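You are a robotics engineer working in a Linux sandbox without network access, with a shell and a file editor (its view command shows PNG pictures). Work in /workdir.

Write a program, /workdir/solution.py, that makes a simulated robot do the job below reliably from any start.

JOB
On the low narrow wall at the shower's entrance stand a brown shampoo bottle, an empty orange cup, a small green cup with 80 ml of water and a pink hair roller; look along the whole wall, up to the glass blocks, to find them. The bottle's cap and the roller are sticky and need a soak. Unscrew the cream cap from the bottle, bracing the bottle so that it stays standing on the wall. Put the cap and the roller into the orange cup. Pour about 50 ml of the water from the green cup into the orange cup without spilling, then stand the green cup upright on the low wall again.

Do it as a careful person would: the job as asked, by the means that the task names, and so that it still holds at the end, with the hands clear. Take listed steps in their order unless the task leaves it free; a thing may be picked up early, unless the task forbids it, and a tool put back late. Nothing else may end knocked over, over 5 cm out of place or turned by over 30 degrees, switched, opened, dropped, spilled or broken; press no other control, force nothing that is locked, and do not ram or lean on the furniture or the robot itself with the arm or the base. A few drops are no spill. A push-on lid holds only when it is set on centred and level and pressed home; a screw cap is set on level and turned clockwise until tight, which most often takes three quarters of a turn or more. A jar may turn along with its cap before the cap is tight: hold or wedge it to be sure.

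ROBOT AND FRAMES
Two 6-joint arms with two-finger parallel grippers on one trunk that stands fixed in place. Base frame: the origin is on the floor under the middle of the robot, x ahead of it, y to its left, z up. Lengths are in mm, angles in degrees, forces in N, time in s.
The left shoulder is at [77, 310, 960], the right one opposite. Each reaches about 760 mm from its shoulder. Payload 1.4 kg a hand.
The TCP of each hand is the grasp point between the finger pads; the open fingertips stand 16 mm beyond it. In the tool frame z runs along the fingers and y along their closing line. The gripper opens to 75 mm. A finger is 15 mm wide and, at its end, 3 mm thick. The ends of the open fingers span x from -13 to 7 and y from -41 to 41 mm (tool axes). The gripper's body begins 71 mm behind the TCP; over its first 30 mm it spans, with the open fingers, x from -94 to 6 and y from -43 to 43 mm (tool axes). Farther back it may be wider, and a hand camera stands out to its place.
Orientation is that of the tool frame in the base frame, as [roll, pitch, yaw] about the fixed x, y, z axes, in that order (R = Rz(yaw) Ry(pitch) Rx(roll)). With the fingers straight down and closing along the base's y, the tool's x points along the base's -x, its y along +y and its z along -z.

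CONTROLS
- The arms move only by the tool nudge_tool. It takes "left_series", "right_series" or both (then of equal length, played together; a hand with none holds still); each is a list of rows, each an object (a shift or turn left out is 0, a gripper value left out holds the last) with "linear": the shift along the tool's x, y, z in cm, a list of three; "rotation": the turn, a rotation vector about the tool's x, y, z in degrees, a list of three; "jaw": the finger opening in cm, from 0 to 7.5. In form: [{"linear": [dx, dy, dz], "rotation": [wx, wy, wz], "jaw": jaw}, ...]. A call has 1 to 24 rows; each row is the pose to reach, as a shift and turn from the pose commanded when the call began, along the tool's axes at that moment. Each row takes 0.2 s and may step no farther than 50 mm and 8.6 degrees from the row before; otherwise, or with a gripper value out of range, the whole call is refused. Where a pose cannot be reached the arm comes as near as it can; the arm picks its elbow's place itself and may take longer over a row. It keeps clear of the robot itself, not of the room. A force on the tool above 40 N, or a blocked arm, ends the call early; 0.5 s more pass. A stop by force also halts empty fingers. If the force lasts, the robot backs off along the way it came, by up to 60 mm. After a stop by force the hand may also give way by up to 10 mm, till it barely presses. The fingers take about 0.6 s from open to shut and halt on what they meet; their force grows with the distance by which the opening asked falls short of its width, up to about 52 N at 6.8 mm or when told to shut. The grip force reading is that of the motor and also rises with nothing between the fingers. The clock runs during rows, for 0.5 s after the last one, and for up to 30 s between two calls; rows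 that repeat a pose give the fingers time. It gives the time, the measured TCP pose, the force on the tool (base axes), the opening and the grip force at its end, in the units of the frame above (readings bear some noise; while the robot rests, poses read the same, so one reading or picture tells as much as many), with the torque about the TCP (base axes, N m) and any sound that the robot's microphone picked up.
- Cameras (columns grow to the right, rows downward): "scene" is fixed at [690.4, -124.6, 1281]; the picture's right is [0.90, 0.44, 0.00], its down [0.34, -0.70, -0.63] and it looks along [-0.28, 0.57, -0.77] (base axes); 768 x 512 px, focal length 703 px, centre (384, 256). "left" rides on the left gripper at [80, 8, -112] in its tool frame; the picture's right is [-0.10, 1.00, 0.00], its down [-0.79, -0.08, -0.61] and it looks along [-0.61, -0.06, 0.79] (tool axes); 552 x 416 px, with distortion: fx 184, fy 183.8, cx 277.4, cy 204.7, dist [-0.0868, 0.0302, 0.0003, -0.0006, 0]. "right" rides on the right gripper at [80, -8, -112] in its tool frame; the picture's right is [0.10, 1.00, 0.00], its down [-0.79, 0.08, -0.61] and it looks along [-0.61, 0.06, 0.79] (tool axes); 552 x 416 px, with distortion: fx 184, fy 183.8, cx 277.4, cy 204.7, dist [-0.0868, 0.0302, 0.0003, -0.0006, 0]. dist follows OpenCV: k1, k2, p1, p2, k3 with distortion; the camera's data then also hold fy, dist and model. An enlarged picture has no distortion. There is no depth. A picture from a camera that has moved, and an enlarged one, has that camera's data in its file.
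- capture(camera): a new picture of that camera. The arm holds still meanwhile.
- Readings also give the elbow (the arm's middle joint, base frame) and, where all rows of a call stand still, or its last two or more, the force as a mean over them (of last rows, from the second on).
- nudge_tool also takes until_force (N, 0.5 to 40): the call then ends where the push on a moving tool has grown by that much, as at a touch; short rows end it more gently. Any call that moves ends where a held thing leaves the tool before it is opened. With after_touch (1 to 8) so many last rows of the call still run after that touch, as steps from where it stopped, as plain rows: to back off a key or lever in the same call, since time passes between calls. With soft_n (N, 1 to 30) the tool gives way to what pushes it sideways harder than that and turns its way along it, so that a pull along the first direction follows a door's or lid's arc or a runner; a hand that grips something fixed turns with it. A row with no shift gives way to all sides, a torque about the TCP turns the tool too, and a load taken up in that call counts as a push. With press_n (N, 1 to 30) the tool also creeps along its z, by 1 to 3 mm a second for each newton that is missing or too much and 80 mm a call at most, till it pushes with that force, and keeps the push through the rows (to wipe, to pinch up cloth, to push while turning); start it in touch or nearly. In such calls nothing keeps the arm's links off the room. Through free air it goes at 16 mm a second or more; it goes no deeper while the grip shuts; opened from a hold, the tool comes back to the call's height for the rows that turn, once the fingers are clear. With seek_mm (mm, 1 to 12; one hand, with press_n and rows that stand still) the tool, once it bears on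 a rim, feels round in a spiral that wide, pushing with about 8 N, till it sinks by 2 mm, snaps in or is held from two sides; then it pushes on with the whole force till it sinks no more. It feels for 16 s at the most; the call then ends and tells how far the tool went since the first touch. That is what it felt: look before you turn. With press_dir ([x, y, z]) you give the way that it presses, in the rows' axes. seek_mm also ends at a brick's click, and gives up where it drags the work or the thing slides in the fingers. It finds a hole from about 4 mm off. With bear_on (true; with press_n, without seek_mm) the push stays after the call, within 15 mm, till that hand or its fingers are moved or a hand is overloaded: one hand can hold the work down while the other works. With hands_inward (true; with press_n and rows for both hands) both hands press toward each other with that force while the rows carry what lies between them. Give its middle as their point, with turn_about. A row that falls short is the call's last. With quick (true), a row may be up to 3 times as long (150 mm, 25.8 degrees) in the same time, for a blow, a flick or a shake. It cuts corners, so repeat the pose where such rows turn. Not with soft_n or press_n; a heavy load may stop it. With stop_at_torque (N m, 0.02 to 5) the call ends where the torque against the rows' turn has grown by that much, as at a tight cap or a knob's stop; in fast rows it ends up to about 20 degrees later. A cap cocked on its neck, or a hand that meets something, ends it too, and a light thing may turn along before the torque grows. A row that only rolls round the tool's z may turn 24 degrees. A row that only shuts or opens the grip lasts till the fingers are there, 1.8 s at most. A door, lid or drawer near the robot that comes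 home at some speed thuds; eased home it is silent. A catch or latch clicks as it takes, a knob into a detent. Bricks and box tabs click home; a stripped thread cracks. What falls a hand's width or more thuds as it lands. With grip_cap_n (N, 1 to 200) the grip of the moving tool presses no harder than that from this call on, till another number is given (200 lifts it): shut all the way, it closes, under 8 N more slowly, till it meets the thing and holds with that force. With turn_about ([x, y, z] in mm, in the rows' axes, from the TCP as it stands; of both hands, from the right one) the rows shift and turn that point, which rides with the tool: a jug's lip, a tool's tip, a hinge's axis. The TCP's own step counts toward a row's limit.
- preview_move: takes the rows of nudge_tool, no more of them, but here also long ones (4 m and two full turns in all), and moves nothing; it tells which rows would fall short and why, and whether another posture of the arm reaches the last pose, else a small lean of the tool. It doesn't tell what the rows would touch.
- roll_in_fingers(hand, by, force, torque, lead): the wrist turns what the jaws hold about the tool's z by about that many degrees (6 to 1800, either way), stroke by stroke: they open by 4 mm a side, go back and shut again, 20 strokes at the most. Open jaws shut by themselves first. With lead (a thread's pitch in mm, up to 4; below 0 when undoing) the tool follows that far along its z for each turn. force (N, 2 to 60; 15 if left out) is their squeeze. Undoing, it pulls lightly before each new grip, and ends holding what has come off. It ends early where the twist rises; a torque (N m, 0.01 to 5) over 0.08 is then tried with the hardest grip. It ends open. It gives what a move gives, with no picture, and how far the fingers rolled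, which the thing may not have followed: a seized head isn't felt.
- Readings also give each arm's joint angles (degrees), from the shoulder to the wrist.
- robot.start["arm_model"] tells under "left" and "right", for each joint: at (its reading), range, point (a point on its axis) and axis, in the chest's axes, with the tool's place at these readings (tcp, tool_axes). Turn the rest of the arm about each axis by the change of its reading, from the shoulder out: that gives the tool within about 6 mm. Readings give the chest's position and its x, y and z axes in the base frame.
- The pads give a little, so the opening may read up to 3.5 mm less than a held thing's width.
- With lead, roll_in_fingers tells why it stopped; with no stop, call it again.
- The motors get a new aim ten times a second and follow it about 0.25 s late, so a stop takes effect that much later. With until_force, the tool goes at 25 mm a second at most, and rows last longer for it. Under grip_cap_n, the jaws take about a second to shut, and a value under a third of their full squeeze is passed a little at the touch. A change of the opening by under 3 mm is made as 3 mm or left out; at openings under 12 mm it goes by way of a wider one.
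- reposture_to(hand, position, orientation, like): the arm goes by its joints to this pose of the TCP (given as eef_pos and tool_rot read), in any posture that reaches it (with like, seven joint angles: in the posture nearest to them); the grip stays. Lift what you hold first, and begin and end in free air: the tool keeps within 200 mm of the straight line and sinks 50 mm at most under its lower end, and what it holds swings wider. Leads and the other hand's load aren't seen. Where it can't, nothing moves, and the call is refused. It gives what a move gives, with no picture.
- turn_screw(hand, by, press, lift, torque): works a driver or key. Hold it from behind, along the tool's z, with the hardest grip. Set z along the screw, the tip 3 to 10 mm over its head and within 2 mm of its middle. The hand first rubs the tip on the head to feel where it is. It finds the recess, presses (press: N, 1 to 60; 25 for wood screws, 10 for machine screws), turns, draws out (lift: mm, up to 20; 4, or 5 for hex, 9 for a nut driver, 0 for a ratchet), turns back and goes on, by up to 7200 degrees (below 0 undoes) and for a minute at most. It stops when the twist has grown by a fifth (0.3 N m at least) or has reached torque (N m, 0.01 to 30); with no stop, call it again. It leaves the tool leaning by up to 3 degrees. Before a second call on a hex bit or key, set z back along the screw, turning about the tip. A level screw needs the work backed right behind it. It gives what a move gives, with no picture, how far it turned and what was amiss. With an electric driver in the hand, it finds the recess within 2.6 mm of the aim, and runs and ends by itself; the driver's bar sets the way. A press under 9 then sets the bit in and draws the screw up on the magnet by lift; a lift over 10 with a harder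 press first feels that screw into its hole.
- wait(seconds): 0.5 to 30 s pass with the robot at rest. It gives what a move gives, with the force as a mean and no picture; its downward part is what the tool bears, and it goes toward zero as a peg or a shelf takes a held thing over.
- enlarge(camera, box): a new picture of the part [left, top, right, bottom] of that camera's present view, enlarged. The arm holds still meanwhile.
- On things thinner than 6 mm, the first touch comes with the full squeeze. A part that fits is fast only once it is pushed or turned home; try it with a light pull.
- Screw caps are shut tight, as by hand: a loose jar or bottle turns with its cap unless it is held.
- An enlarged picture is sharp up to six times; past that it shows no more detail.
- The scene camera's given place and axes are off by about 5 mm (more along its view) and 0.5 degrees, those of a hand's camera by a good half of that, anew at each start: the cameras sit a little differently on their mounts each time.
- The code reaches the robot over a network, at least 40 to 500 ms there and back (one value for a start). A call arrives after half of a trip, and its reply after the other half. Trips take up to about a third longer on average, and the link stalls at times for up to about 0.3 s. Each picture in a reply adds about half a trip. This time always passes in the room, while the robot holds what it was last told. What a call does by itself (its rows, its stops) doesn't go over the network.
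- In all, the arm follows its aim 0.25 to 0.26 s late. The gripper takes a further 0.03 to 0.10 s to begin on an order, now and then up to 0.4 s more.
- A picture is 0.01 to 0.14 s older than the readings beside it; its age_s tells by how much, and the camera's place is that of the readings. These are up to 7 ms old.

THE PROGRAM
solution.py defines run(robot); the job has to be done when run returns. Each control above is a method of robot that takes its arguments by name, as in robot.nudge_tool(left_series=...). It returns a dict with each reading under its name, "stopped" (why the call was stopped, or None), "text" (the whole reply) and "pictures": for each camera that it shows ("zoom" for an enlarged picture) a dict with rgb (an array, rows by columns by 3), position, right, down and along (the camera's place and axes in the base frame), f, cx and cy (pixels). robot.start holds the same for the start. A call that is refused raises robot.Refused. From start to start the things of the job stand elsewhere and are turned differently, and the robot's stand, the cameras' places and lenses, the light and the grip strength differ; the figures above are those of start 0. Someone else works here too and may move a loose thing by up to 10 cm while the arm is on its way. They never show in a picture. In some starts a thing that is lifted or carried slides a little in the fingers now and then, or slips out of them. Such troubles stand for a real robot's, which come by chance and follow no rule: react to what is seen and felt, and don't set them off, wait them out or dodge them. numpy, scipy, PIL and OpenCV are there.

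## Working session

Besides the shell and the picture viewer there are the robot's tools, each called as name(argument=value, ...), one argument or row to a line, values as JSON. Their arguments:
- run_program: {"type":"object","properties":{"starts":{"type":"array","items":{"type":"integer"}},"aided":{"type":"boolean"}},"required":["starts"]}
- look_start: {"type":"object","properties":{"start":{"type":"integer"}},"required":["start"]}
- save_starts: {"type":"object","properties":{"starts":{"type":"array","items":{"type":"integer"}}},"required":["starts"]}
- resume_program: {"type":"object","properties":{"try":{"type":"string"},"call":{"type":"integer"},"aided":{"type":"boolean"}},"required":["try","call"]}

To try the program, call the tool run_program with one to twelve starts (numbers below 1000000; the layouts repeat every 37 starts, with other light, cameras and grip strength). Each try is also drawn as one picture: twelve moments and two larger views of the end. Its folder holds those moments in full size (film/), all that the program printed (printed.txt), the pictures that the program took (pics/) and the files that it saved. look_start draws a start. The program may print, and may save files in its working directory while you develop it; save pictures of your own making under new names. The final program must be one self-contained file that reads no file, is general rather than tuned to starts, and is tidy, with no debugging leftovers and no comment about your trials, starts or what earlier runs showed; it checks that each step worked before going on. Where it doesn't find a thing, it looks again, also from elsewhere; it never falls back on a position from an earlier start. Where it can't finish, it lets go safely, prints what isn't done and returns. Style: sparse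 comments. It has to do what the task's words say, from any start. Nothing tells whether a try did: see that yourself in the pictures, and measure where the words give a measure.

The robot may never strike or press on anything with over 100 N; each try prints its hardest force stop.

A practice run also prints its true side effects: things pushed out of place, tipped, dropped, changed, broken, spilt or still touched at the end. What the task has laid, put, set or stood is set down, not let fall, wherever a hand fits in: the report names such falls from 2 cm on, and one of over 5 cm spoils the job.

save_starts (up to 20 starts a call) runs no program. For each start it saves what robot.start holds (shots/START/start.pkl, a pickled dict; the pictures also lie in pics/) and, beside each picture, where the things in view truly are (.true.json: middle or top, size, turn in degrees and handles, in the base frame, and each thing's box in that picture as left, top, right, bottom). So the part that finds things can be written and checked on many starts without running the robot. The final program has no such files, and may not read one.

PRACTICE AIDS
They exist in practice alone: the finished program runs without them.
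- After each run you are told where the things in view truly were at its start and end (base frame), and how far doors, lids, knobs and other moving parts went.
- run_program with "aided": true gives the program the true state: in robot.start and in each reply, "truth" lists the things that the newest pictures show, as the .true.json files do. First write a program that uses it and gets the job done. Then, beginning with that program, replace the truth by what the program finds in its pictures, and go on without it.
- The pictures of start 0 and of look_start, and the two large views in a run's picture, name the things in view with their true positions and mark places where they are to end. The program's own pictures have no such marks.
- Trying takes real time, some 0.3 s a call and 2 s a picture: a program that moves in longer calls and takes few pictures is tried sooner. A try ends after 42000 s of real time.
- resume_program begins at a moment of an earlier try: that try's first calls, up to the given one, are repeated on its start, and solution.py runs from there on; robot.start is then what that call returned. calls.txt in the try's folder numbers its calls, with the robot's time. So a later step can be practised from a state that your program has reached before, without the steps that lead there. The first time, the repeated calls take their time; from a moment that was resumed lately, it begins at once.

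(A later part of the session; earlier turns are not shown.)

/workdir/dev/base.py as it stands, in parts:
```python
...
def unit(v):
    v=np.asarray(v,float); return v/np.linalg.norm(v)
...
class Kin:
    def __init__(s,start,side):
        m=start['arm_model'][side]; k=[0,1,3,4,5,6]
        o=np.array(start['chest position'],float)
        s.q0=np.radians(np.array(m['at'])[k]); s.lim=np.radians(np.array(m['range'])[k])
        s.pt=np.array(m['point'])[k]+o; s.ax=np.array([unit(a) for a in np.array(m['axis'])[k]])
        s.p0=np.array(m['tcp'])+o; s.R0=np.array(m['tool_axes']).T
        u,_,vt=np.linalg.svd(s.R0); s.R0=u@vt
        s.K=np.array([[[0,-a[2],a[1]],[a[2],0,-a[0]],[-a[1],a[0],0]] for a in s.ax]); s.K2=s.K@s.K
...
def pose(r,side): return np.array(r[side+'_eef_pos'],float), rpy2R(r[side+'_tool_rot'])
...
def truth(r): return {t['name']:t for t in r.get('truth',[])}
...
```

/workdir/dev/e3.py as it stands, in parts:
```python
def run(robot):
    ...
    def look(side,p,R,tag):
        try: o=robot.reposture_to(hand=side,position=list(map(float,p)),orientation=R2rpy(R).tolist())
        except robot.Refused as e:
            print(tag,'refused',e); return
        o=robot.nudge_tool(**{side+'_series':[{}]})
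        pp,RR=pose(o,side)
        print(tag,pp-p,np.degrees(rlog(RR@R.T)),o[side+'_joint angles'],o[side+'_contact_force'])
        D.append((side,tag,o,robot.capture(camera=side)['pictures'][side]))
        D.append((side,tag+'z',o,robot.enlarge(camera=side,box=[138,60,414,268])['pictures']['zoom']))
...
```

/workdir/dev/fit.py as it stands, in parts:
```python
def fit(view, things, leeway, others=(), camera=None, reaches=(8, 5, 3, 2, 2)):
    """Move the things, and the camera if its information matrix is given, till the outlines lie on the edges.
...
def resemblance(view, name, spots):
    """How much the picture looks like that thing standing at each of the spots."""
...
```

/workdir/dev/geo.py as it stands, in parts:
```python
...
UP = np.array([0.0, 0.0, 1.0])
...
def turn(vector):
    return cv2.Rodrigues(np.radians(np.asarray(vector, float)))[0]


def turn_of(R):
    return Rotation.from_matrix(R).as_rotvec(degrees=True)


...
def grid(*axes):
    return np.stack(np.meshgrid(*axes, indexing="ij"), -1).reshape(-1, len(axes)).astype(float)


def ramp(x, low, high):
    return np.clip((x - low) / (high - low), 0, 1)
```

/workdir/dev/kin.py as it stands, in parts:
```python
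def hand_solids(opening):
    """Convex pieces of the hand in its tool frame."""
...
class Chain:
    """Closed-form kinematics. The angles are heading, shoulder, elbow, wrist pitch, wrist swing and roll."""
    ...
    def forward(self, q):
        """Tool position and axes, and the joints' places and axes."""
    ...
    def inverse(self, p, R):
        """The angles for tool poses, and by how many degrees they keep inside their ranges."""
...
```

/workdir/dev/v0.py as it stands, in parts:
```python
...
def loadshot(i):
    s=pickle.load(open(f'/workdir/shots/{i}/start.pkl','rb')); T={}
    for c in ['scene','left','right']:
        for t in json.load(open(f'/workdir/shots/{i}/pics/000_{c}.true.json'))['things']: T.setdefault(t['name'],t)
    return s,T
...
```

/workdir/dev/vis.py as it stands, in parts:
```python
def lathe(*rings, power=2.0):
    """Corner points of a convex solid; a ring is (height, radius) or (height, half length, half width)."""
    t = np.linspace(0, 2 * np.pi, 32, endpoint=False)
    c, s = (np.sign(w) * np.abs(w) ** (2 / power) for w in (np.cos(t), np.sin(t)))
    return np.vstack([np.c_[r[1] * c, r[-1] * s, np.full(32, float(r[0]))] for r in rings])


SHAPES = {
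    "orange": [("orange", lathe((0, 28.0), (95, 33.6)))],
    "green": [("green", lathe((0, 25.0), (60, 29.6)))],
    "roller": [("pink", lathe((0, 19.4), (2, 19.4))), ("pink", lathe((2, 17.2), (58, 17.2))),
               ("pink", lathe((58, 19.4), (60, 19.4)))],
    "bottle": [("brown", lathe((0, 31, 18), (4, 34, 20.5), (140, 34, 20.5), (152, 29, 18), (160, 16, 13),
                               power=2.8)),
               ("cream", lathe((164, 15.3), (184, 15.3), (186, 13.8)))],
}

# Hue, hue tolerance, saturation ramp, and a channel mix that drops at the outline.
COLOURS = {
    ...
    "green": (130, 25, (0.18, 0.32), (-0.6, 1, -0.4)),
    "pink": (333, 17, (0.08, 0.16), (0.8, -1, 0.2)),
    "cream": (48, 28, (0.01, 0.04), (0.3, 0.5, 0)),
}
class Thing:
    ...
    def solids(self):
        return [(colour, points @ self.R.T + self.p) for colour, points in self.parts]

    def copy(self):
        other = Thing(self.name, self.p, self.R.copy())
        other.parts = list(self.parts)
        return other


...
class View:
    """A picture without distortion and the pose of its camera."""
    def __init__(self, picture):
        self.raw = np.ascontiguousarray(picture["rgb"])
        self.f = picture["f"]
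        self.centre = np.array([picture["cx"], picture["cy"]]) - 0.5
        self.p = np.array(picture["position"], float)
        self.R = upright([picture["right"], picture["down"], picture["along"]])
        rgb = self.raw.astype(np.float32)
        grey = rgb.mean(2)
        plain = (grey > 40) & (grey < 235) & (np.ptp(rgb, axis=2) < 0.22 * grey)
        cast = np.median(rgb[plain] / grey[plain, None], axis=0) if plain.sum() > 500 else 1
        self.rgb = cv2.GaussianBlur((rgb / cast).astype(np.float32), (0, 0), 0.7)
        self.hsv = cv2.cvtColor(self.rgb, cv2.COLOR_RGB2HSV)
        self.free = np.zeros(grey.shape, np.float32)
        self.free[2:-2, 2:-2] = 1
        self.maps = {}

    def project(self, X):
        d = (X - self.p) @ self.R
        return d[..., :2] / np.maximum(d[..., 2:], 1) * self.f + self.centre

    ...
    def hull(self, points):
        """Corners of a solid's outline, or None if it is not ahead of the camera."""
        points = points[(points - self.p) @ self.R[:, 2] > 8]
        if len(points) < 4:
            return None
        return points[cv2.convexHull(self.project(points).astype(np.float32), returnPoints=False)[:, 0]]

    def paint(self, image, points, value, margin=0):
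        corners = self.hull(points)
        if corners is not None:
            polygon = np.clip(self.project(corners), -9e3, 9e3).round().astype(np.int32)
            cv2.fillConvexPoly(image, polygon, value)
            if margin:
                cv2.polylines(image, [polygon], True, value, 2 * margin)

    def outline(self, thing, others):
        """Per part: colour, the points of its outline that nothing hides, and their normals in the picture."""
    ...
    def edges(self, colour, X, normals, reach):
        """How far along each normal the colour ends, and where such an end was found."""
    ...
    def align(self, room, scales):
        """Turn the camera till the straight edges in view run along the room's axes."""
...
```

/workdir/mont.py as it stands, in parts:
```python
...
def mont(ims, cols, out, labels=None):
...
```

run_program(
  starts=[1,8,18,29,17],
  aided=true,
)

```text
start 1: the program ran to its end; ended at 123 s after 74 calls; force stops 0; side effects: none; picture: runs/006_start1/film.png
truly, at the start (base frame, mm): shampoo bottle middle [351.0, 266.0, 521.0], turned -117.0 degrees; shampoo bottle cap middle [351.0, 266.0, 615.0], turned -117.0 degrees; rinsing cup middle [348.0, 76.0, 488.0], turned 55.0 degrees; heated roller middle [354.0, -14.0, 470.0], turned 17.0 degrees; dosing cup middle [350.0, 168.0, 470.0], turned 0.0 degrees; shower ledge top [350.0, 180.0, 440.0], turned 0.0 degrees
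truly, at the end (base frame, mm): shampoo bottle middle [351.0, 266.0, 521.0], turned -117.0 degrees; shampoo bottle cap middle [351.0, 266.0, 615.0], turned -117.0 degrees; rinsing cup middle [348.0, 76.0, 488.0], turned 55.0 degrees; heated roller middle [354.0, -14.0, 470.0], turned 17.0 degrees; dosing cup middle [350.0, 168.0, 470.0], turned 0.0 degrees; shower ledge top [350.0, 180.0, 440.0], turned 0.0 degrees; washing machine program dial middle [675.0, -475.0, 776.0], turned to -0.0 degrees (shut 0.0, open 315.0); washing machine power button middle [683.0, -630.0, 760.0], slid to -0.0 (shut 0.0, open 2.0); washing machine soap drawer middle [766.0, -294.0, 770.0], slid to 0.0 (shut 0.0, open 200.0); washing machine start button middle [683.0, -735.0, 760.0], slid to -0.0 (shut 0.0, open 2.0)
truly, parts that move: washing machine program dial turns from 0 (shut) to 315 (open) degrees: -0 at the start, -0 to -0 on the way, -0 at the end; washing machine power button slides from 0 (shut) to 2 (open) mm: -0 at the start, -0 to -0 on the way, -0 at the end; washing machine soap drawer slides from 0 (shut) to 200 (open) mm: 0 at the start, 0 to 0 on the way, 0 at the end; washing machine start button slides from 0 (shut) to 2 (open) mm: -0 at the start, -0 to -0 on the way, -0 at the end

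start 8: the program ran to its end; ended at 119 s after 75 calls; force stops 0; side effects: none; picture: runs/006_start8/film.png
truly, at the start (base frame, mm): shampoo bottle middle [351.0, 337.0, 521.0], turned 143.0 degrees; shampoo bottle cap middle [351.0, 337.0, 615.0], turned 143.0 degrees; rinsing cup middle [344.0, 157.0, 488.0], turned -66.0 degrees; heated roller middle [351.0, 62.0, 470.0], turned -4.0 degrees; dosing cup middle [350.0, 245.0, 470.0], turned 0.0 degrees; shower ledge top [350.0, 180.0, 440.0], turned 0.0 degrees
truly, at the end (base frame, mm): shampoo bottle middle [351.0, 337.0, 521.0], turned 143.0 degrees; shampoo bottle cap middle [351.0, 337.0, 615.0], turned 143.0 degrees; rinsing cup middle [344.0, 157.0, 488.0], turned -66.0 degrees; heated roller middle [351.0, 62.0, 470.0], turned -4.0 degrees; dosing cup middle [350.0, 245.0, 470.0], turned 0.0 degrees; shower ledge top [350.0, 180.0, 440.0], turned 0.0 degrees; washing machine soap drawer middle [766.0, -294.0, 770.0], slid to 0.0 (shut 0.0, open 200.0)
truly, parts that move: washing machine program dial turns from 0 (shut) to 315 (open) degrees: -0 at the start, -0 to -0 on the way, -0 at the end; washing machine soap drawer slides from 0 (shut) to 200 (open) mm: 0 at the start, 0 to 0 on the way, 0 at the end

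start 18: the program ran to its end; ended at 124 s after 74 calls; force stops 0; side effects: none; picture: runs/006_start18/film.png
truly, at the start (base frame, mm): shampoo bottle middle [479.0, -1.0, 521.0], turned -127.0 degrees; shampoo bottle cap middle [479.0, -1.0, 615.0], turned -127.0 degrees; rinsing cup middle [321.0, -165.0, 488.0], turned -126.0 degrees; heated roller middle [252.0, -221.0, 470.0], turned 129.0 degrees; dosing cup middle [412.0, -98.0, 470.0], turned 137.0 degrees; shower ledge top [374.0, -120.0, 440.0], turned -45.0 degrees
truly, at the end (base frame, mm): shampoo bottle middle [479.0, -1.0, 521.0], turned -127.0 degrees; shampoo bottle cap middle [479.0, -1.0, 615.0], turned -127.0 degrees; rinsing cup middle [321.0, -165.0, 488.0], turned -126.0 degrees; heated roller middle [252.0, -221.0, 470.0], turned 129.0 degrees; dosing cup middle [412.0, -98.0, 470.0], turned 137.0 degrees; shower ledge top [374.0, -120.0, 440.0], turned -45.0 degrees; washing machine soap drawer middle [333.0, -750.0, 770.0], slid to 0.0 (shut 0.0, open 200.0)
truly, parts that move: washing machine soap drawer slides from 0 (shut) to 200 (open) mm: 0 at the start, 0 to 0 on the way, 0 at the end; washing machine program dial turns from 0 (shut) to 315 (open) degrees: -0 at the start, -0 to -0 on the way, -0 at the end

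start 29: the program ran to its end; ended at 72 s after 39 calls; force stops 0; side effects: none; picture: runs/006_start29/film.png
truly, at the start (base frame, mm): shampoo bottle middle [363.0, 206.0, 521.0], turned -105.0 degrees; shampoo bottle cap middle [363.0, 206.0, 615.0], turned -105.0 degrees; rinsing cup middle [346.0, -34.0, 488.0], turned 70.0 degrees; heated roller middle [360.0, -114.0, 470.0], turned -21.0 degrees; dosing cup middle [333.0, 63.0, 470.0], turned 92.0 degrees; shower ledge top [350.0, 80.0, 440.0], turned 0.0 degrees
truly, at the end (base frame, mm): shampoo bottle middle [363.0, 206.0, 521.0], turned -105.0 degrees; shampoo bottle cap middle [363.0, 206.0, 615.0], turned -105.0 degrees; rinsing cup middle [346.0, -34.0, 488.0], turned 70.0 degrees; heated roller middle [360.0, -114.0, 470.0], turned -21.0 degrees; dosing cup middle [333.0, 63.0, 470.0], turned 92.0 degrees; shower ledge top [350.0, 80.0, 440.0], turned 0.0 degrees; washing machine program dial middle [675.0, -575.0, 776.0], turned to -0.0 degrees (shut 0.0, open 315.0)
truly, parts that move: washing machine program dial turns from 0 (shut) to 315 (open) degrees: -0 at the start, -0 to -0 on the way, -0 at the end; washing machine soap drawer slides from 0 (shut) to 200 (open) mm: 0 at the start, 0 to 0 on the way, 0 at the end

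start 17: the program ran to its end; ended at 120 s after 74 calls; force stops 0; side effects: none; picture: runs/006_start17/film.png
truly, at the start (base frame, mm): shampoo bottle middle [628.0, 443.0, 521.0], turned -147.0 degrees; shampoo bottle cap middle [628.0, 443.0, 615.0], turned -147.0 degrees; rinsing cup middle [478.0, 256.0, 488.0], turned -137.0 degrees; heated roller middle [387.0, 164.0, 470.0], turned 106.0 degrees; dosing cup middle [560.0, 327.0, 470.0], turned 125.0 degrees; shower ledge top [516.0, 304.0, 440.0], turned -45.0 degrees; washing machine soap drawer middle [475.0, -326.0, 770.0], slid to 0.0 (shut 0.0, open 200.0)
truly, at the end (base frame, mm): shampoo bottle middle [628.0, 443.0, 521.0], turned -147.0 degrees; shampoo bottle cap middle [628.0, 443.0, 615.0], turned -147.0 degrees; rinsing cup middle [478.0, 256.0, 488.0], turned -137.0 degrees; heated roller middle [387.0, 164.0, 470.0], turned 106.0 degrees; dosing cup middle [560.0, 327.0, 470.0], turned 125.0 degrees; shower ledge top [516.0, 304.0, 440.0], turned -45.0 degrees; washing machine program dial middle [283.0, -389.0, 776.0], turned to -0.0 degrees (shut 0.0, open 315.0); washing machine soap drawer middle [475.0, -326.0, 770.0], slid to 0.0 (shut 0.0, open 200.0); washing machine power button middle [179.0, -504.0, 760.0], slid to -0.0 (shut 0.0, open 2.0); washing machine door middle [283.0, -399.0, 442.0], turned to 0.0 degrees (shut 0.0, open 130.0)
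truly, parts that move: washing machine soap drawer slides from 0 (shut) to 200 (open) mm: 0 at the start, 0 to 0 on the way, 0 at the end; washing machine door turns from 0 (shut) to 130 (open) degrees: 0 at the start, 0 to 0 on the way, 0 at the end; washing machine program dial turns from 0 (shut) to 315 (open) degrees: -0 at the start, -0 to -0 on the way, -0 at the end; washing machine power button slides from 0 (shut) to 2 (open) mm: -0 at the start, -0 to -0 on the way, -0 at the end
```

```bash
cd /workdir/dev && python3 - <<'E'
s=open('vis.py').read()
s=s.replace('''        self.rgb = cv2.GaussianBlur((rgb / cast).astype(np.float32), (0, 0), 0.7)
''','''        cast = 1 + (cast - 1) * ramp(rgb.max(2, keepdims=True), 255, 200)
        self.rgb = cv2.GaussianBlur((rgb / cast).astype(np.float32), (0, 0), 0.7)
''')
s=s.replace('"pink": (333, 17, (0.08, 0.16), (0.8, -1, 0.2))','"pink": (322, 30, (0.05, 0.11), (0.55, -1, 0.45))')
s=s.replace('"cream": (48, 28, (0.01, 0.04)','"cream": (52, 30, (0.005, 0.025)')
open('vis.py','w').write(s)
E
cat > shapefit.py <<'E'
from base import *
import glob,sys
for f in ['geo','vis','fit','kin']: exec(open(f+'.py').read())
np.set_printoptions(precision=2)
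NM={'green':'dosing cup','roller':'heated roller','orange':'rinsing cup','bottle':'shampoo bottle'}
MOD={'orange':(lambda a:[("orange",lathe((0,a[0]),(a[2],a[1])))],[28,33.6,95]),
 'green':(lambda a:[("green",lathe((0,a[0]),(a[2],a[1])))],[25,29.6,60]),
 'roller':(lambda a:[("pink",lathe((0,a[0]),(2,a[0]))),("pink",lathe((2,a[1]),(a[2]-2,a[1]))),("pink",lathe((a[2]-2,a[0]),(a[2],a[0])))],[19.4,17.2,60]),
 'bottle':(lambda a:[("brown",lathe((0,a[0]-a[2],a[1]-a[2]),(4,a[0],a[1]),(a[3],a[0],a[1]),(150,a[4],a[5]),(158,a[6],a[7]),power=a[8])),("cream",lathe((a[10],a[9]),(a[11]-2,a[9]),(a[11],a[9]-1.5)))],[34,20.5,3,138,29,18,16,13,2.8,15.3,164,186])}
obs={k:[] for k in NM}
for f in sorted(glob.glob('../runs/006_*/D.pkl')):
    D=pickle.load(open(f,'rb')); T=truth(D[0][1])
    v0=View(D[1][1]); v0.align(turn([0,0,T['shower ledge']['yaw']]),(1,.6,.4,.3))
    things=[Thing(k,T[n]['centre'][:2]+[440],turn([0,0,T[n]['yaw']])) for k,n in NM.items()]
    fit(v0,things,[[0]*6]*4,camera=np.diag([1/50]*3+[1e6]*3),reaches=(12,8,5,3,2,2))
    for d,th in zip(D[2:6],things):
        v=View(d[2]); v.R=v0.R; v.p=v0.p
        fit(v,[th],[[10,10,0,0,0,0]],things,reaches=(5,3,2))
        obs[th.name].append((v,th,things))
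def sd(v,pts,q):
    c=v.project(v.hull(pts)); e=np.roll(c,-1,0)-c; keep=np.hypot(*e.T)>1e-3; c,e=c[keep],e[keep]; n=unit(e)@np.array([[0,-1],[1,0]])
    return ((q[:,None]-c)*n).sum(2).max(1)
for k,(mk,a0) in MOD.items():
    a=np.array(a0,float); na=len(a); x=np.r_[a,np.zeros(3*len(obs[k]))]
    for it in range(2):
        M=[]
        for j,(v,th,things) in enumerate(obs[k]):
            t=th.copy(); t.parts=mk(x[:na]); t.p=th.p+x[na+3*j:na+3*j+3]; sc=v.f/np.linalg.norm(t.p-v.p); m=[]
            for i in range(len(t.parts)):
                for col,X,n in v.outline(t,things):
                    if sd(v,t.solids()[i][1],v.project(X)).__abs__().mean()<.01:
                        o,ok=v.edges(col,X,n,round(2*sc)); m.append((i,(v.project(X)+o[:,None]*n)[ok]))
            M.append((m,sc))
        def res(x):
            P=mk(x[:na]); r=[]
            for j,(v,th,_) in enumerate(obs[k]):
                for i,q in M[j][0]: r.append(sd(v,P[i][1]@th.R.T+th.p+x[na+3*j:na+3*j+3],q)/M[j][1])
            return np.r_[np.concatenate(r),x[na:]*.3,(x[:na]-a)*.02]
        o=least_squares(res,x,loss='soft_l1',f_scale=.2,diff_step=None,x_scale=1,max_nfev=30); x=o.x
    print(k,x[:na],np.median(np.abs(o.fun)),x[na:].reshape(-1,3).round(1).tolist())
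E
python3 shapefit.py
```

```text
orange [27.9  34.02 94.91] 0.06092589193889509 [[0.2, 0.0, -0.2], [0.1, -0.1, -0.4], [-0.2, 1.2, 0.7], [0.1, -0.0, -0.2], [-0.2, 0.0, -0.5]]
green [24.46 29.9  60.16] 0.07465212900773754 [[0.8, -0.1, 0.4], [0.1, -0.0, -0.6], [-0.2, 0.5, -0.0], [0.2, 0.0, -0.4], [0.0, -0.0, -0.7]]
roller [19.15 17.53 59.61] 0.2545931340126986 [[-0.3, -0.1, -0.3], [-0.0, -0.0, 0.2], [-0.1, 1.0, 1.0], [0.0, 0.0, 0.1], [-1.1, -0.2, -1.4]]
bottle [ 34.07  20.76   1.79 139.46  30.65  18.47  23.66  13.94   2.28  15.6  165.02 184.74] 0.1014349159051531 [[-0.6, 0.2, -0.5], [-0.2, -0.0, 0.2], [-0.0, 0.2, 0.3], [0.2, -0.1, -0.2], [-3.3, 0.9, -3.6]]<string>:4: RuntimeWarning: divide by zero encountered in power
<string>:4: RuntimeWarning: invalid value encountered in multiply
```

```bash
cd /workdir/dev && python3 - <<'E'
import re
s=open('vis.py').read()
a=s.index('SHAPES = {'); b=s.index('# Hue, hue')
s=s[:a]+'''SHAPES = {
    "orange": [("orange", lathe((0, 27.9), (95, 34)))],
    "green": [("green", lathe((0, 24.5), (60, 29.9)))],
    "roller": [("pink", lathe((0, 19.2), (2, 19.2))), ("pink", lathe((2, 17.5), (58, 17.5))),
               ("pink", lathe((58, 19.2), (60, 19.2)))],
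    "bottle": [("brown", lathe((0, 32.2, 19), (4, 34, 20.7), (139.5, 34, 20.7), (150, 30.6, 18.5),
                               (158, 23.6, 14), power=2.3)),
               ("cream", lathe((164.6, 15.5), (183.4, 15.5), (185.4, 14)))],
}

'''+s[b:]
open('vis.py','w').write(s)
E
cat > t_hand.py <<'E'
from base import *
import glob,sys
for f in ['geo','vis','fit','kin']: exec(open(f+'.py').read())
from t_dbg import draw
NM={'green':'dosing cup','roller':'heated roller','orange':'rinsing cup','bottle':'shampoo bottle'}
OUT=[]; ims=[]
for f in sorted(glob.glob('../runs/006_*/D.pkl')):
    D=pickle.load(open(f,'rb')); st=D[0][1]; T=truth(st); RW=turn([0,0,T['shower ledge']['yaw']])
    C={s:Chain(st['arm_model'][s],np.array(st['chest position'])) for s in ['left','right']}
    for d in D[6:]:
        _,s,qc,prev,o,pic=d; t0=time.time()
        things=[Thing(k,T[n]['centre'][:2]+[440],turn([0,0,T[n]['yaw']])) for k,n in NM.items()]
        v=View(pic); p,R=pose(o,s); mp,mR=R.T@(v.p-p),R.T@v.R
        for S in hand_solids(75): v.paint(v.free,S@R.T+p,0,5)
        info=v.align(RW,(4,2,1,.6,.4))
        R1=v.R.copy()
        g=grid(*[np.arange(-36,37,6)]*3)
        sc=sum(resemblance(v,t.name,t.p-g) for t in things)-(g**2).sum(1)/2e4
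        v.p=v.p+g[sc.argmax()]
        cam=np.zeros((6,6)); cam[:3,:3]=np.eye(3)/400; cam[3:,3:]=np.linalg.inv(np.linalg.inv(info+np.eye(3)*.1)+np.eye(3)*.01)
        m=fit(v,things,[[.7,.7,0,0,0,0]]*4,camera=cam,reaches=(12,8,5,3,2,2))
        Rt=v.R@mR.T; pt=v.p-Rt@mp
        q=C[s].inverse(p,R)[0]; qt=C[s].inverse(pt,Rt)[0]
        good=sum(b for a,b in m if a>.6)
        OUT.append(dict(f=f,s=s,q=q,qc=qc,prev=prev,p=p,R=R,pt=pt,Rt=Rt,good=good,C=C[s],n=sum(a>.6 and b>12 for a,b in m),F=np.array(o[s+'_contact_force'])))
        if 'start8' in f: print(s[0],q.round(),'dp',pt-p,'dR',turn_of(Rt@R.T),'dq',qt-q,'lag',qc-q,f'{np.linalg.norm(turn_of(v.R@R1.T)):.2f}',' '.join(f'{a:.1f}/{b}' for a,b in m))
print([o['good'] for o in OUT].__repr__().replace('np.int64','').replace('(','').replace(')',''))
pickle.dump([{k:(v.__dict__ if k=='C' else v) for k,v in o.items()} for o in OUT],open('flex.pkl','wb'))
E
python3 t_hand.py
```

```text
l [-41.  81.  56.  51.  -0. -10.] dp [ 7.41  8.51 -0.03] dR [ 1.7   0.09 -1.36] dq [ 0.75  1.66 -3.3   2.81  1.51  1.91] lag [ 0.01  0.75 -0.44  0.31  0.38  0.08] 0.03 0.8/26 1.0/29 1.0/87 0.0/0
l [-45.  76. 130. -55.  14. -83.] dp [ 4.49  8.51 -5.67] dR [ 2.34 -0.16 -1.02] dq [ 1.29  0.62 -0.98  1.14  0.44  2.97] lag [ 0.31  0.82  0.29 -1.01 -0.24 -0.18] 0.05 0.4/9 1.0/48 0.9/43 0.8/82
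l [-50.  58. 122. -13.   5.  68.] dp [ 8.17  5.86 -0.12] dR [ 2.62 -0.2  -0.89] dq [ 0.91  0.62 -1.96  2.99  1.43  2.16] lag [-0.34  0.71  0.23  0.1  -0.01  0.03] 0.01 0.5/19 1.0/31 1.0/86 0.0/0
l [-35.  66.  88.  23.  -1. -18.] dp [ 4.29  7.3  -1.19] dR [ 2.1   0.3  -1.39] dq [ 0.4   1.12 -2.22  2.53  1.47  1.88] lag [ 0.16  0.86 -0.65  0.28 -0.1  -0.27] 0.03 0.7/40 1.0/37 1.0/83 1.0/11
l [-42.  65. 102.  13.  -1.  46.] dp [ 7.73  7.26 -0.17] dR [ 2.24  0.38 -1.18] dq [ 0.88  1.15 -2.57  3.2   1.41  2.06] lag [-0.36 -0.74  0.16 -0.28  0.17  0.25] 0.01 0.3/7 0.9/31 0.9/74 0.0/0
l [-18.  63. 117.   5.   1.  78.] dp [6.6  1.01 0.82] dR [ 1.42  0.73 -1.61] dq [-0.17  0.67 -2.53  2.95  1.27  1.32] lag [ 0.14 -0.85  0.14 -0.    0.27  0.35] 0.08 0.8/39 0.8/3 0.9/52 1.0/145
l [-17.  75.  86.  33.  -2. -35.] dp [3.4  4.8  0.92] dR [ 1.1   0.45 -1.7 ] dq [ 0.13  0.7  -2.04  2.12  1.34  1.55] lag [ 0.19  0.99 -0.79  0.68 -0.31 -0.46] 0.10 0.7/29 0.9/42 1.0/65 1.0/142
l [-44.  85.  66.  41.  -5.  77.] dp [ 8.54  5.18 -1.26] dR [ 1.95  0.07 -1.38] dq [ 0.6   2.25 -4.47  3.72  1.76  1.65] lag [-0.38  0.94 -0.3   0.56  0.4   0.17] 0.02 0.6/18 1.0/46 0.9/103 0.0/0
l [-25.  47. 121.   5.  -0.  -8.] dp [ 3.04  6.6  -0.04] dR [ 1.66  0.72 -1.49] dq [ 0.51  0.67 -1.62  2.28  1.01  2.11] lag [ 0.09 -0.94  0.29  0.01  0.24 -0.32] 0.08 0.7/34 1.0/30 1.0/54 0.5/70
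l [-36.  63.  96.  14.  -5.  10.] dp [ 6.34  8.1  -1.02] dR [ 2.22  0.25 -1.11] dq [ 0.68  1.14 -2.45  2.95  1.46  1.96] lag [-0.36  1.1  -1.05  0.55 -0.29  0.52] 0.00 0.0/0 1.0/35 1.0/83 0.0/0
l [-47.  66. 119. -28.  12. -21.] dp [ 6.76 11.13 -1.6 ] dR [ 2.42 -0.02 -0.83] dq [ 1.39  0.31 -0.82  1.63  0.72  2.76] lag [-0.28  0.77  0.02 -0.12  0.32 -0.3 ] 0.04 0.7/39 1.0/50 1.0/108 0.0/0
l [-35.  55. 116.   7.   3.  24.] dp [5.79 5.35 0.46] dR [ 2.02  0.68 -1.43] dq [ 0.53  0.95 -2.29  2.92  1.22  2.  ] lag [ 0.23 -0.6  -0.4   0.18 -0.14  0.06] 0.05 1.0/58 1.0/26 1.0/56 1.0/18
l [-24.  65. 103.  11.   1. -32.] dp [ 2.67  6.2  -0.33] dR [ 1.68  0.67 -1.56] dq [ 0.32  0.69 -1.83  2.39  1.25  1.89] lag [ 0.36  0.72 -0.25  0.12 -0.3  -0.27] 0.09 0.6/35 1.0/41 0.9/66 0.9/130
l [-32.  72.  80.  32.   1. -41.] dp [ 4.84  8.71 -0.25] dR [ 1.39  0.38 -1.22] dq [ 0.81  0.84 -1.81  1.97  1.12  1.95] lag [-0.03  0.39  0.37 -0.29  0.44  0.11] 0.08 0.8/35 1.0/36 1.0/72 1.0/68
l [ -6.  27. 166. -37.  24. -89.] dp [-1.44  0.15 -2.67] dR [ 1.33  1.41 -1.15] dq [-0.59  0.41 -0.83  1.53  0.84  1.08] lag [ 0.4   0.    0.77 -1.73  0.3   0.07] 0.02 1.0/31 0.0/0 0.0/0 1.0/99
l [-31.  80.  64.  47.  -4. -41.] dp [ 4.74  8.51 -0.32] dR [ 1.43  0.17 -1.39] dq [ 0.63  1.09 -2.3   2.18  1.55  1.73] lag [-0.11  0.91 -0.63  0.26 -0.29  0.53] 0.15 0.9/34 1.0/31 1.0/66 1.0/89
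r [ 58.  82. 115. -68. -21.  -7.] dp [-7.57 -2.66  5.24] dR [ 0.1  -1.93  0.3 ] dq [ 1.49  0.1   2.21 -3.59 -1.93 -0.53] lag [ 0.35  0.6   0.1  -0.48 -0.56 -0.2 ] 0.04 0.7/11 1.0/62 0.8/44 0.8/14
r [ 59.  85. 103. -76.  -9.  17.] dp [-7.34 -2.23  3.16] dR [ 0.15 -2.13 -0.12] dq [ 1.33  0.27  1.65 -3.3  -2.   -1.13] lag [ 0.27  0.85 -0.38 -0.75  0.39  0.1 ] 0.10 0.5/20 1.0/48 1.0/64 0.8/83
r [50. 78. 55. 34.  8. 33.] dp [-5.16  2.06  2.84] dR [ 0.26 -2.26  0.81] dq [ 1.1  -2.68  4.94 -3.89 -1.59 -0.1 ] lag [ 0.17  0.75 -0.27  0.04 -0.27 -0.01] 0.04 0.8/24 1.0/41 0.9/60 0.9/76
r [46. 77. 87. -7.  4.  6.] dp [-7.41  0.13  4.74] dR [ 0.06 -2.21  0.89] dq [ 1.29 -1.91  4.29 -3.95 -1.58 -0.26] lag [-0.14 -0.13  0.33 -0.49 -0.39 -0.19] 0.03 0.0/0 1.0/58 0.9/42 0.9/28
r [ 57.  73.  99. -28.   3. -31.] dp [-4.05 -4.78  3.51] dR [ 0.23 -2.07  0.41] dq [ 0.68 -0.96  3.36 -3.68 -1.47 -0.74] lag [ 0.25 -1.04  0.19 -0.29 -0.16 -0.33] 0.07 0.0/0 1.0/76 0.9/67 0.9/44
r [45. 76. 82. -7. 30. 18.] dp [-6.98 -0.74  2.91] dR [ 0.34 -2.63  0.64] dq [ 1.03 -2.12  4.65 -4.37 -1.62 -0.52] lag [-0.21  0.63 -0.42  0.5   0.42  0.02] 0.08 0.6/14 1.0/76 1.0/80 0.9/38
r [ 47.  61. 107. -23.  16.  36.] dp [-6.19 -0.26  4.03] dR [ 0.19 -2.57  0.32] dq [ 1.23 -1.52  3.31 -3.59 -1.97 -0.29] lag [ 0.31 -1.23  0.44 -0.41 -0.56  0.38] 0.05 0.6/17 1.0/50 1.0/69 0.9/60
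r [ 55.  71. 109. -45.   5.  -1.] dp [-5.62 -2.46  3.84] dR [ 0.37 -2.2   0.27] dq [ 1.05 -0.58  2.84 -3.77 -1.68 -0.58] lag [ 0.1   0.75  0.07 -0.43  0.09 -0.45] 0.07 0.3/6 1.0/68 1.0/83 0.8/32
r [ 53.  87.  55. -12.  38. -27.] dp [-5.7  -2.54 -1.19] dR [ 0.43 -2.45 -0.01] dq [ 0.71 -1.92  5.34 -4.61 -1.63 -1.06] lag [-0.17  0.7   0.37 -0.57  0.35  0.04] 0.04 1.0/23 0.0/0 0.0/0 1.0/105
r [ 54.  70. 105. -22.   3. -35.] dp [-3.52 -4.36  4.63] dR [ 0.19 -2.    0.55] dq [ 0.64 -1.21  3.38 -3.46 -1.38 -0.62] lag [-0.1  -0.9   0.48 -0.57 -0.02 -0.5 ] 0.01 0.0/0 1.0/49 0.8/43 1.0/25
r [ 51.  67.  99.  -1.   2. -14.] dp [-6.21 -0.43  3.79] dR [ 0.39 -2.11  1.15] dq [ 1.25 -1.65  3.72 -3.68 -1.38 -0.32] lag [-0.22 -0.93 -0.29  0.01 -0.48  0.33] 0.03 0.7/4 1.0/40 0.9/40 1.0/7
r [ 54.  70.  92.   1.   2. -71.] dp [ 0.17 -3.42  6.45] dR [ 0.33 -2.16  0.69] dq [ 0.26 -1.78  3.47 -3.19 -1.35 -0.9 ] lag [ 0.08  0.73 -0.58  0.63 -0.07 -0.38] 0.01 0.8/3 1.0/39 1.0/49 0.0/0
r [ 59.  74.  93. -27.  -9.  26.] dp [-7.49  0.35  3.36] dR [ 0.27 -2.17  0.45] dq [ 1.39 -0.82  2.72 -3.31 -1.92 -0.44] lag [ 0.17  0.79  0.28 -0.6  -0.36 -0.04] 0.09 0.5/20 0.8/52 1.0/110 0.8/65
r [ 60.  58. 113. -26.  -3.  -8.] dp [-5.86 -2.2   3.61] dR [ 0.34 -2.09  0.4 ] dq [ 1.24 -0.97  2.85 -3.24 -1.83 -0.26] lag [ 0.32 -0.82  0.8  -0.32  0.21 -0.14] 0.07 0.6/12 1.0/57 1.0/66 0.9/40
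r [ 65.  78.  78.  -7. -17.  14.] dp [-7.14  0.15  2.5 ] dR [ 0.36 -1.8   0.52] dq [ 1.26 -1.02  2.82 -2.91 -1.66 -0.17] lag [ 0.12  0.61  0.09 -0.01 -0.34  0.17] 0.03 0.5/17 0.8/43 1.0/96 0.8/35
r [ 45.  66. 104. -12.  13. -21.] dp [-4.58 -3.64  4.68] dR [ 0.1  -2.33  0.71] dq [ 0.74 -1.77  4.01 -3.83 -1.47 -0.6 ] lag [-0.03 -1.24  0.62 -0.22  0.2  -0.33] 0.04 0.0/0 1.0/45 0.8/33 1.0/13
[75, 160, 101, 172, 131, 43, 171, 221, 132, 137, 137, 111, 0, 0, 192, 97, 172, 180, 176, 148, 179, 264, 251, 172, 192, 91, 162, 222, 111, 83, 136, 204, 97, 178, 128, 151, 289, 198, 260, 242, 96, 184, 126, 77, 104, 98, 82, 124, 218, 230, 229, 134, 112, 121, 118, 184, 287, 135, 153, 155, 111, 102, 108, 212, 165, 217, 157, 216, 93, 224, 251, 256, 185, 155, 204, 169, 94, 135, 287, 154, 177, 157, 132, 89, 246, 282, 67, 191, 109, 100, 187, 118, 155, 186, 141, 97, 143, 176, 159, 0, 0, 137, 131, 191, 76, 139, 189, 128, 146, 138, 154, 123, 142, 173, 117, 171, 105, 239, 278, 149, 118, 118, 197, 158, 272, 211, 130, 220, 131, 195, 201, 128, 187, 194, 196, 183, 128, 117, 91, 91, 227, 163, 174, 91]
```

```bash
cd /workdir/dev && cat > t_flex.py <<'E'
from base import *
for f in ['geo','vis','fit','kin']: exec(open(f+'.py').read())
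np.set_printoptions(precision=2)
OUT=[o for o in pickle.load(open('flex.pkl','rb')) if o['n']>=2]
def parts(o):
    C=Chain.__new__(Chain); C.__dict__=o['C']
    p,R,P,A=C.forward(o['q'])
    J=np.vstack([np.radians(np.cross(A,p-P)).T,A.T])
    M=[(p+R@[-40,0,-115],1.0,6),(P[4],.4,4),(P[3],.5,3),((P[2]+P[3])/2,.5,3),(P[2],1.2,2)]
    tau=np.array([sum(m*np.cross(c-P[j],-9.81e-3*UP)@A[j] for c,m,n in M if j<n) for j in range(6)])
    return J,tau,R
G={}
for o in OUT: G.setdefault((o['f'][-12:-6],o['s']),[]).append(o)
W=np.array([1,1,1,6,6,6])
for name in ['off','off+mount','off+mount+tau','off+mount+tau+sgn','off+mount+tau+sgn+dir','off+mount+tau+sgn+base','off+mount+tau+sgn+harm']:
    RES=[]; PAR=[]
    for k,L in G.items():
        A=[];b=[]
        for o in L:
            J,tau,R=parts(o); cols=[J*2]
            if 'mount' in name: cols+=[np.vstack([R*2,np.zeros((3,3))]),np.vstack([np.radians(np.cross(R.T,R@[-80,0,112])).T,R])*.3]
            if 'tau' in name: cols+=[(J*tau)[:,1:5]*.5]
            if 'sgn' in name: cols+=[(J*np.tanh(tau/.1))[:,1:]*.5]
            if 'dir' in name: cols+=[(J*np.sign(o['q']-o['prev']))*.5]
            if 'base' in name: cols+=[np.vstack([np.eye(3)*3,np.zeros((3,3))]),np.vstack([np.radians(np.cross(np.eye(3),o['p']-[60,0,860])).T,np.eye(3)])*.5]
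            if 'harm' in name: cols+=[J*np.radians(o['q']-[0,70,100,0,0,0])*.5]
            A.append(np.hstack(cols)*W[:,None]); b.append(np.r_[o['pt']-o['p'],turn_of(o['Rt']@o['R'].T)]*W)
        A=np.array(A); b=np.array(b); 
        sol=lambda A,b:np.linalg.solve(np.einsum('nij,nik->jk',A,A)+np.eye(A.shape[2])*.7,np.einsum('nij,ni->j',A,b))
        for i in range(len(A)):
            m=np.arange(len(A))!=i; RES.append((b[i]-A[i]@sol(A[m],b[m]))/W)
        PAR.append(sol(A,b))
    print(name,np.sqrt((np.array(RES)**2).mean(0)),np.median(np.abs(RES),0))
    if name in('off+mount+tau+sgn+dir',):
        for k,p in zip(G,PAR): print(k,'off',p[:6]*2,'mt',p[6:9]*2,p[9:12]*.3,'tau',p[12:16]*.5,'sgn',p[16:21]*.5,'dir',p[21:]*.5)
lag=np.array([o['qc']-o['q'] for o in OUT]); dq=np.array([o['qc']-o['prev'] for o in OUT])
for j in range(6):
    m=np.abs(dq[:,j])>5; x=lag[m,j]*np.sign(dq[m,j]); print(j,'lag along motion',x.mean().round(2),x.std().round(2),'mean',lag[m,j].mean().round(2))
print(np.array([parts(o)[1] for o in OUT]).mean(0),np.array([parts(o)[1] for o in OUT]).std(0))
E
python3 t_flex.py
```

```text
off [2.86 2.77 2.49 0.39 0.4  0.29] [1.74 1.7  1.62 0.22 0.19 0.17]
off+mount [2.23 2.61 1.88 0.37 0.31 0.26] [1.32 1.43 0.86 0.22 0.17 0.16]
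off+mount+tau [1.9  2.38 1.62 0.37 0.25 0.26] [1.11 1.4  0.74 0.16 0.16 0.17]
off+mount+tau+sgn [2.1  2.35 1.67 0.38 0.26 0.26] [1.13 1.39 0.76 0.15 0.15 0.16]
off+mount+tau+sgn+dir [1.96 2.12 1.59 0.38 0.27 0.22] [0.82 0.99 0.78 0.16 0.14 0.13]
('start1', 'left') off [-1.45 -2.56  3.1  -4.94 -1.77 -0.07] mt [ 1.46 -3.34  1.18] [ 0.14 -0.31  0.16] tau [0.11 0.   0.95 0.04] sgn [-0.16  0.08 -0.03  0.15  0.43] dir [ 0.02 -0.08 -0.18 -0.06  0.05 -0.14]
('start1', 'right') off [-2.79 -3.78 -3.17  7.43 -0.54 -3.21] mt [ 2.3  -3.58 -2.03] [-0.42 -0.44  0.1 ] tau [ 0.5  -0.37  1.35 -0.23] sgn [-0.24  0.34  0.22  0.27  0.69] dir [-0.21 -0.2  -0.07 -0.01 -0.06 -0.05]
('tart17', 'left') off [-1.12 -2.81 -0.25  1.98 -2.8   0.09] mt [0.33 1.45 3.05] [ 0.41 -0.16 -0.07] tau [ 0.23 -0.18  0.64  0.19] sgn [-0.18  0.05  0.11  0.14 -0.24] dir [-0.16 -0.17  0.01 -0.04 -0.14 -0.1 ]
('tart17', 'right') off [ 0.09  1.94  0.57 -2.04  1.03  1.85] mt [-0.28  0.36 -4.41] [-0.08 -0.06  0.02] tau [-0.17  0.23  0.35 -0.11] sgn [ 0.12  0.04 -0.1   0.08  0.2 ] dir [-0.17 -0.02 -0.14 -0.13  0.09 -0.07]
('tart18', 'left') off [ 0.82 -0.83 -2.18  3.09 -1.14  2.65] mt [-4.97  0.56  1.25] [ 0.42 -0.03  0.03] tau [ 0.25 -0.18  0.45  0.24] sgn [-0.05 -0.14  0.63 -0.04  0.16] dir [-0.21 -0.02  0.11  0.03 -0.05 -0.07]
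('tart18', 'right') off [ 0.47 -0.98  1.47 -2.49  1.86 -1.62] mt [-2.83  0.63  4.03] [-0.14  0.37 -0.07] tau [ 0.01  0.04  0.69 -0.16] sgn [-0.06  0.09 -0.02 -0.15 -0.29] dir [-0.11 -0.06 -0.01  0.    0.07 -0.16]
('tart29', 'left') off [ 0.05 -1.43  0.19 -0.03 -1.75  1.03] mt [ 1.63 -0.52 -1.33] [-0.12  0.01  0.05] tau [ 0.12 -0.04  0.42 -0.01] sgn [-0.09  0.01  0.21  0.05 -0.3 ] dir [-0.16 -0.03  0.05 -0.02  0.05  0.02]
('start8', 'left') off [ 0.34 -0.73 -1.63  2.08 -1.4   1.78] mt [-0.36  2.04 -1.12] [ 0.18  0.25 -0.06] tau [ 0.15 -0.12  0.26  0.27] sgn [-0.05  0.09  0.3   0.24  0.08] dir [-0.23 -0.13  0.12  0.17  0.12 -0.01]
('start8', 'right') off [ 0.69 -0.44  1.08 -2.18  1.48 -0.66] mt [ 4.96  3.2  -4.32] [-0.1  -0.14 -0.17] tau [-0.    0.05  0.22 -0.02] sgn [-0.03  0.07 -0.14  0.12  0.19] dir [-0.1  -0.   -0.01 -0.05  0.05 -0.05]
off+mount+tau+sgn+base [1.01 1.01 0.77 0.12 0.13 0.16] [0.68 0.77 0.46 0.08 0.09 0.13]
off+mount+tau+sgn+harm [1.63 1.86 1.32 0.36 0.27 0.28] [0.95 1.25 0.68 0.16 0.15 0.18]
0 lag along motion 0.22 0.15 mean 0.01
1 lag along motion 0.79 0.3 mean 0.07
2 lag along motion 0.32 0.48 mean -0.14
3 lag along motion 0.32 0.4 mean -0.04
4 lag along motion 0.32 0.18 mean -0.0
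5 lag along motion 0.28 0.18 mean 0.0
[ 0.   11.35  2.88  0.46  0.01 -0.  ] [0.   2.13 1.61 0.45 0.08 0.01]
```

```bash
cd /workdir/dev && cat > t_flex2.py <<'E'
src=open('t_flex.py').read(); exec(src[:src.index("for name in")])
def cols(o):
    J,tau,R=parts(o); Z=np.zeros((3,3))
    return {'off':J,'mt':np.vstack([R,Z]),'mr':np.vstack([np.radians(np.cross(R.T,R@[-80,0,112])).T,R]),
     'tau':(J*(tau-[0,11,3,.5,0,0]))[:,1:5],'sgn':(J*np.tanh(tau/.05))[:,2:],'dir':J*np.sign(o['qc']-o['prev']),'lag':J*np.clip(o['qc']-o['q'],-1,1),
     'bt':np.vstack([np.eye(3),Z]),'br':np.vstack([np.radians(np.cross(np.eye(3),o['p']-o['C']['base'])).T,np.eye(3)]),
     'harm':J*np.radians(o['q']-[0,70,100,0,0,0])}
W=np.array([1,1,1,8,8,8])/.8
DATA=[(k,[cols(o) for o in L],np.array([np.r_[o['pt']-o['p'],turn_of(o['Rt']@o['R'].T)]*W for o in L])) for k,L in G.items()]
S0={'off':2,'mt':1.8,'mr':.2,'tau':.4,'sgn':.2,'dir':.2,'lag':.3,'bt':2,'br':1,'harm':.4}
for use in [['off','mt','mr','bt','br'],['off','mt','mr','bt','br','tau'],['off','mt','mr','bt','br','tau','dir'],['off','mt','mr','bt','br','tau','lag'],['off','mt','mr','bt','br','tau','sgn'],list(S0)]:
    n={u:DATA[0][1][0][u].shape[1] for u in use}
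    sig=np.concatenate([[S0[u]]*n[u] for u in use]).astype(float); mu=0*sig
    AA=[np.array([np.hstack([c[u] for u in use])*W[:,None] for c in C]) for k,C,b in DATA]
    def sol(A,b):
        H=np.einsum('nij,nik->jk',A,A)+np.diag(1/sig**2); return np.linalg.solve(H,np.einsum('nij,ni->j',A,b)+mu/sig**2),np.diag(np.linalg.inv(H))
    for it in range(30):
        P,V=map(np.array,zip(*[sol(A,d[2]) for A,d in zip(AA,DATA)]))
        mu=P.mean(0)*np.concatenate([[u in('tau','sgn','dir','lag')]*n[u] for u in use]); sig=np.sqrt(((P-mu)**2+V).mean(0))
    RES=[];SEQ=[]
    for A,d in zip(AA,DATA):
        b=d[2]
        for i in range(len(A)):
            m=np.arange(len(A))!=i; RES.append((b[i]-A[i]@sol(A[m],b[m])[0])/W)
        SEQ.append([np.linalg.norm((b[i]-A[i]@sol(A[:i],b[:i])[0])[:3]/W[:3]) for i in range(8)])
    print(use,np.sqrt((np.array(RES)**2).mean(0)),'seq',np.mean(SEQ,0).round(1))
    if len(use) in(6,10):
        i=0
        for u in use: print('   ',u,mu[i:i+n[u]],sig[i:i+n[u]]); i+=n[u]
E
python3 t_flex2.py
```

```text
['off', 'mt', 'mr', 'bt', 'br'] [1.12 1.07 0.75 0.18 0.19 0.17] seq [12.   3.7  2.4  2.4  2.3  2.4  1.6  2. ]
['off', 'mt', 'mr', 'bt', 'br', 'tau'] [1.   0.97 0.74 0.13 0.12 0.17] seq [11.9  3.6  2.4  2.2  2.1  2.1  1.3  1.9]
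    off [-0.  0.  0.  0. -0.  0.] [0.27 0.74 0.76 2.54 1.19 1.27]
    mt [ 0. -0. -0.] [2.52 2.17 2.49]
    mr [0. 0. 0.] [0.19 0.15 0.2 ]
    bt [ 0. -0.  0.] [10.39  2.06  1.13]
    br [ 0. -0. -0.] [0.03 1.04 0.27]
    tau [-0.01  0.08  0.48  1.3 ] [0.01 0.01 0.1  0.48]
['off', 'mt', 'mr', 'bt', 'br', 'tau', 'dir'] [0.64 0.68 0.63 0.12 0.11 0.08] seq [11.4  3.   1.9  1.5  1.4  1.5  1.   1.1]
['off', 'mt', 'mr', 'bt', 'br', 'tau', 'lag'] [0.76 0.76 0.63 0.12 0.12 0.1 ] seq [11.4  3.5  2.2  1.5  1.5  1.5  1.2  1.2]
['off', 'mt', 'mr', 'bt', 'br', 'tau', 'sgn'] [0.98 0.96 0.74 0.1  0.12 0.16] seq [12.   3.4  2.4  2.2  2.   1.9  1.5  1.7]
['off', 'mt', 'mr', 'tau', 'sgn', 'dir', 'lag', 'bt', 'br', 'harm'] [0.59 0.67 0.62 0.09 0.11 0.07] seq [11.5  2.9  1.8  1.5  1.4  1.2  1.2  0.9]
    off [-0.  0.  0.  0. -0.  0.] [0.27 0.76 0.35 2.51 1.21 1.22]
    mt [ 0. -0. -0.] [2.3 2.2 2.8]
    mr [0. 0. 0.] [0.18 0.16 0.2 ]
    tau [0.04 0.02 0.32 0.2 ] [0.   0.01 0.03 0.13]
    sgn [0.06 0.14 0.14 0.05] [0.02 0.02 0.01 0.04]
    dir [-0.13 -0.03 -0.01 -0.    0.04 -0.02] [0.01 0.01 0.03 0.01 0.01 0.02]
    lag [-0.08 -0.01 -0.   -0.02 -0.   -0.05] [0.02 0.01 0.01 0.02 0.05 0.03]
    bt [ 0. -0. -0.] [10.42  1.75  1.  ]
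    br [-0. -0. -0.] [0.05 1.   0.27]
    harm [ 0. -0.  0.  0.  0. -0.] [0.04 0.04 0.02 0.02 0.05 0.02]
```

```bash
cd /workdir/dev && cat >> t_flex2.py <<'E'
i=0; sl={}
for u in use: sl[u]=slice(i,i+n[u]); i+=n[u]
for d,p in zip(DATA,P): print(d[0],p[sl['bt']],p[sl['br']],p[sl['mt']],p[sl['mr']])
E
python3 t_flex2.py | tail -9
cat > t_tip.py <<'E'
from v0 import loadshot
from base import pose
import sys
for f in ['geo','vis','fit','kin']: exec(open(f+'.py').read())
np.set_printoptions(precision=2, suppress=True, linewidth=200)
def undist(pic):
    K=np.array([[pic['f'],0,pic['cx']-.5],[0,pic['fy'],pic['cy']-.5],[0,0,1]]); K2=K.copy(); K2[1,1]=pic['f']
    return dict(pic,rgb=cv2.undistort(pic['rgb'],K,np.array(pic['dist'],float),None,K2))
if __name__=='__main__':
  ims=[]
  for i,side in [(1,'left'),(1,'right'),(8,'left'),(8,'right')]:
    s,T=loadshot(i); v=View(undist(s['pictures'][side])); p,R=pose(s,side)
    S=4; x0,y0=180,160
    im=cv2.resize(((v.raw[y0:y0+110,x0:x0+200,::-1]/255.)**.6*255).astype(np.uint8),None,fx=S,fy=S,interpolation=cv2.INTER_CUBIC)
    for sol in hand_solids(75)[3:]:
        c=v.project(v.hull(sol@R.T+p)); cv2.polylines(im,[((c-[x0,y0]+.5)*S).round().astype(np.int32)],True,(0,255,0),1)
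    ims.append(im)
  sys.path.insert(0,'/workdir'); from mont import mont
  mont(ims,2,'/tmp/o.png')
E
python3 t_tip.py
```

```text
('start1', 'left') [-14.72  -0.17   0.52] [ 0.01 -0.93 -0.27] [-0.76 -3.75 -1.08] [0.02 0.01 0.09]
('start1', 'right') [21.47 -2.18 -0.46] [-0.02 -0.99 -0.08] [ 1.6  -3.92 -1.77] [ 0.05 -0.09  0.06]
('tart17', 'left') [ 4.99 -2.72  0.28] [-0.05 -0.76 -0.39] [0.64 0.79 0.63] [ 0.35 -0.1  -0.01]
('tart17', 'right') [-5.16 -1.31 -0.18] [ 0.01 -0.84  0.01] [-0.    0.28 -3.06] [-0.02 -0.1   0.06]
('tart18', 'left') [10.3   0.12 -1.23] [ 0.01 -0.96 -0.12] [-2.81 -0.41  3.8 ] [0.16 0.05 0.05]
('tart18', 'right') [-5.84  2.05  0.11] [ 0.03 -1.43  0.14] [-3.66 -0.34  3.79] [-0.12  0.43 -0.04]
('tart29', 'left') [-0.74 -1.94  0.06] [ 0.   -1.26 -0.06] [ 1.23 -0.08 -2.5 ] [-0.2   0.    0.02]
('start8', 'left') [ 6.13 -1.09 -0.9 ] [ 0.   -0.87 -0.15] [-0.7   2.43 -0.45] [ 0.22  0.11 -0.02]
('start8', 'right') [-8.08  1.12  0.41] [-0.01 -0.69  0.09] [ 4.47  2.13 -4.03] [-0.15 -0.04 -0.06]
```

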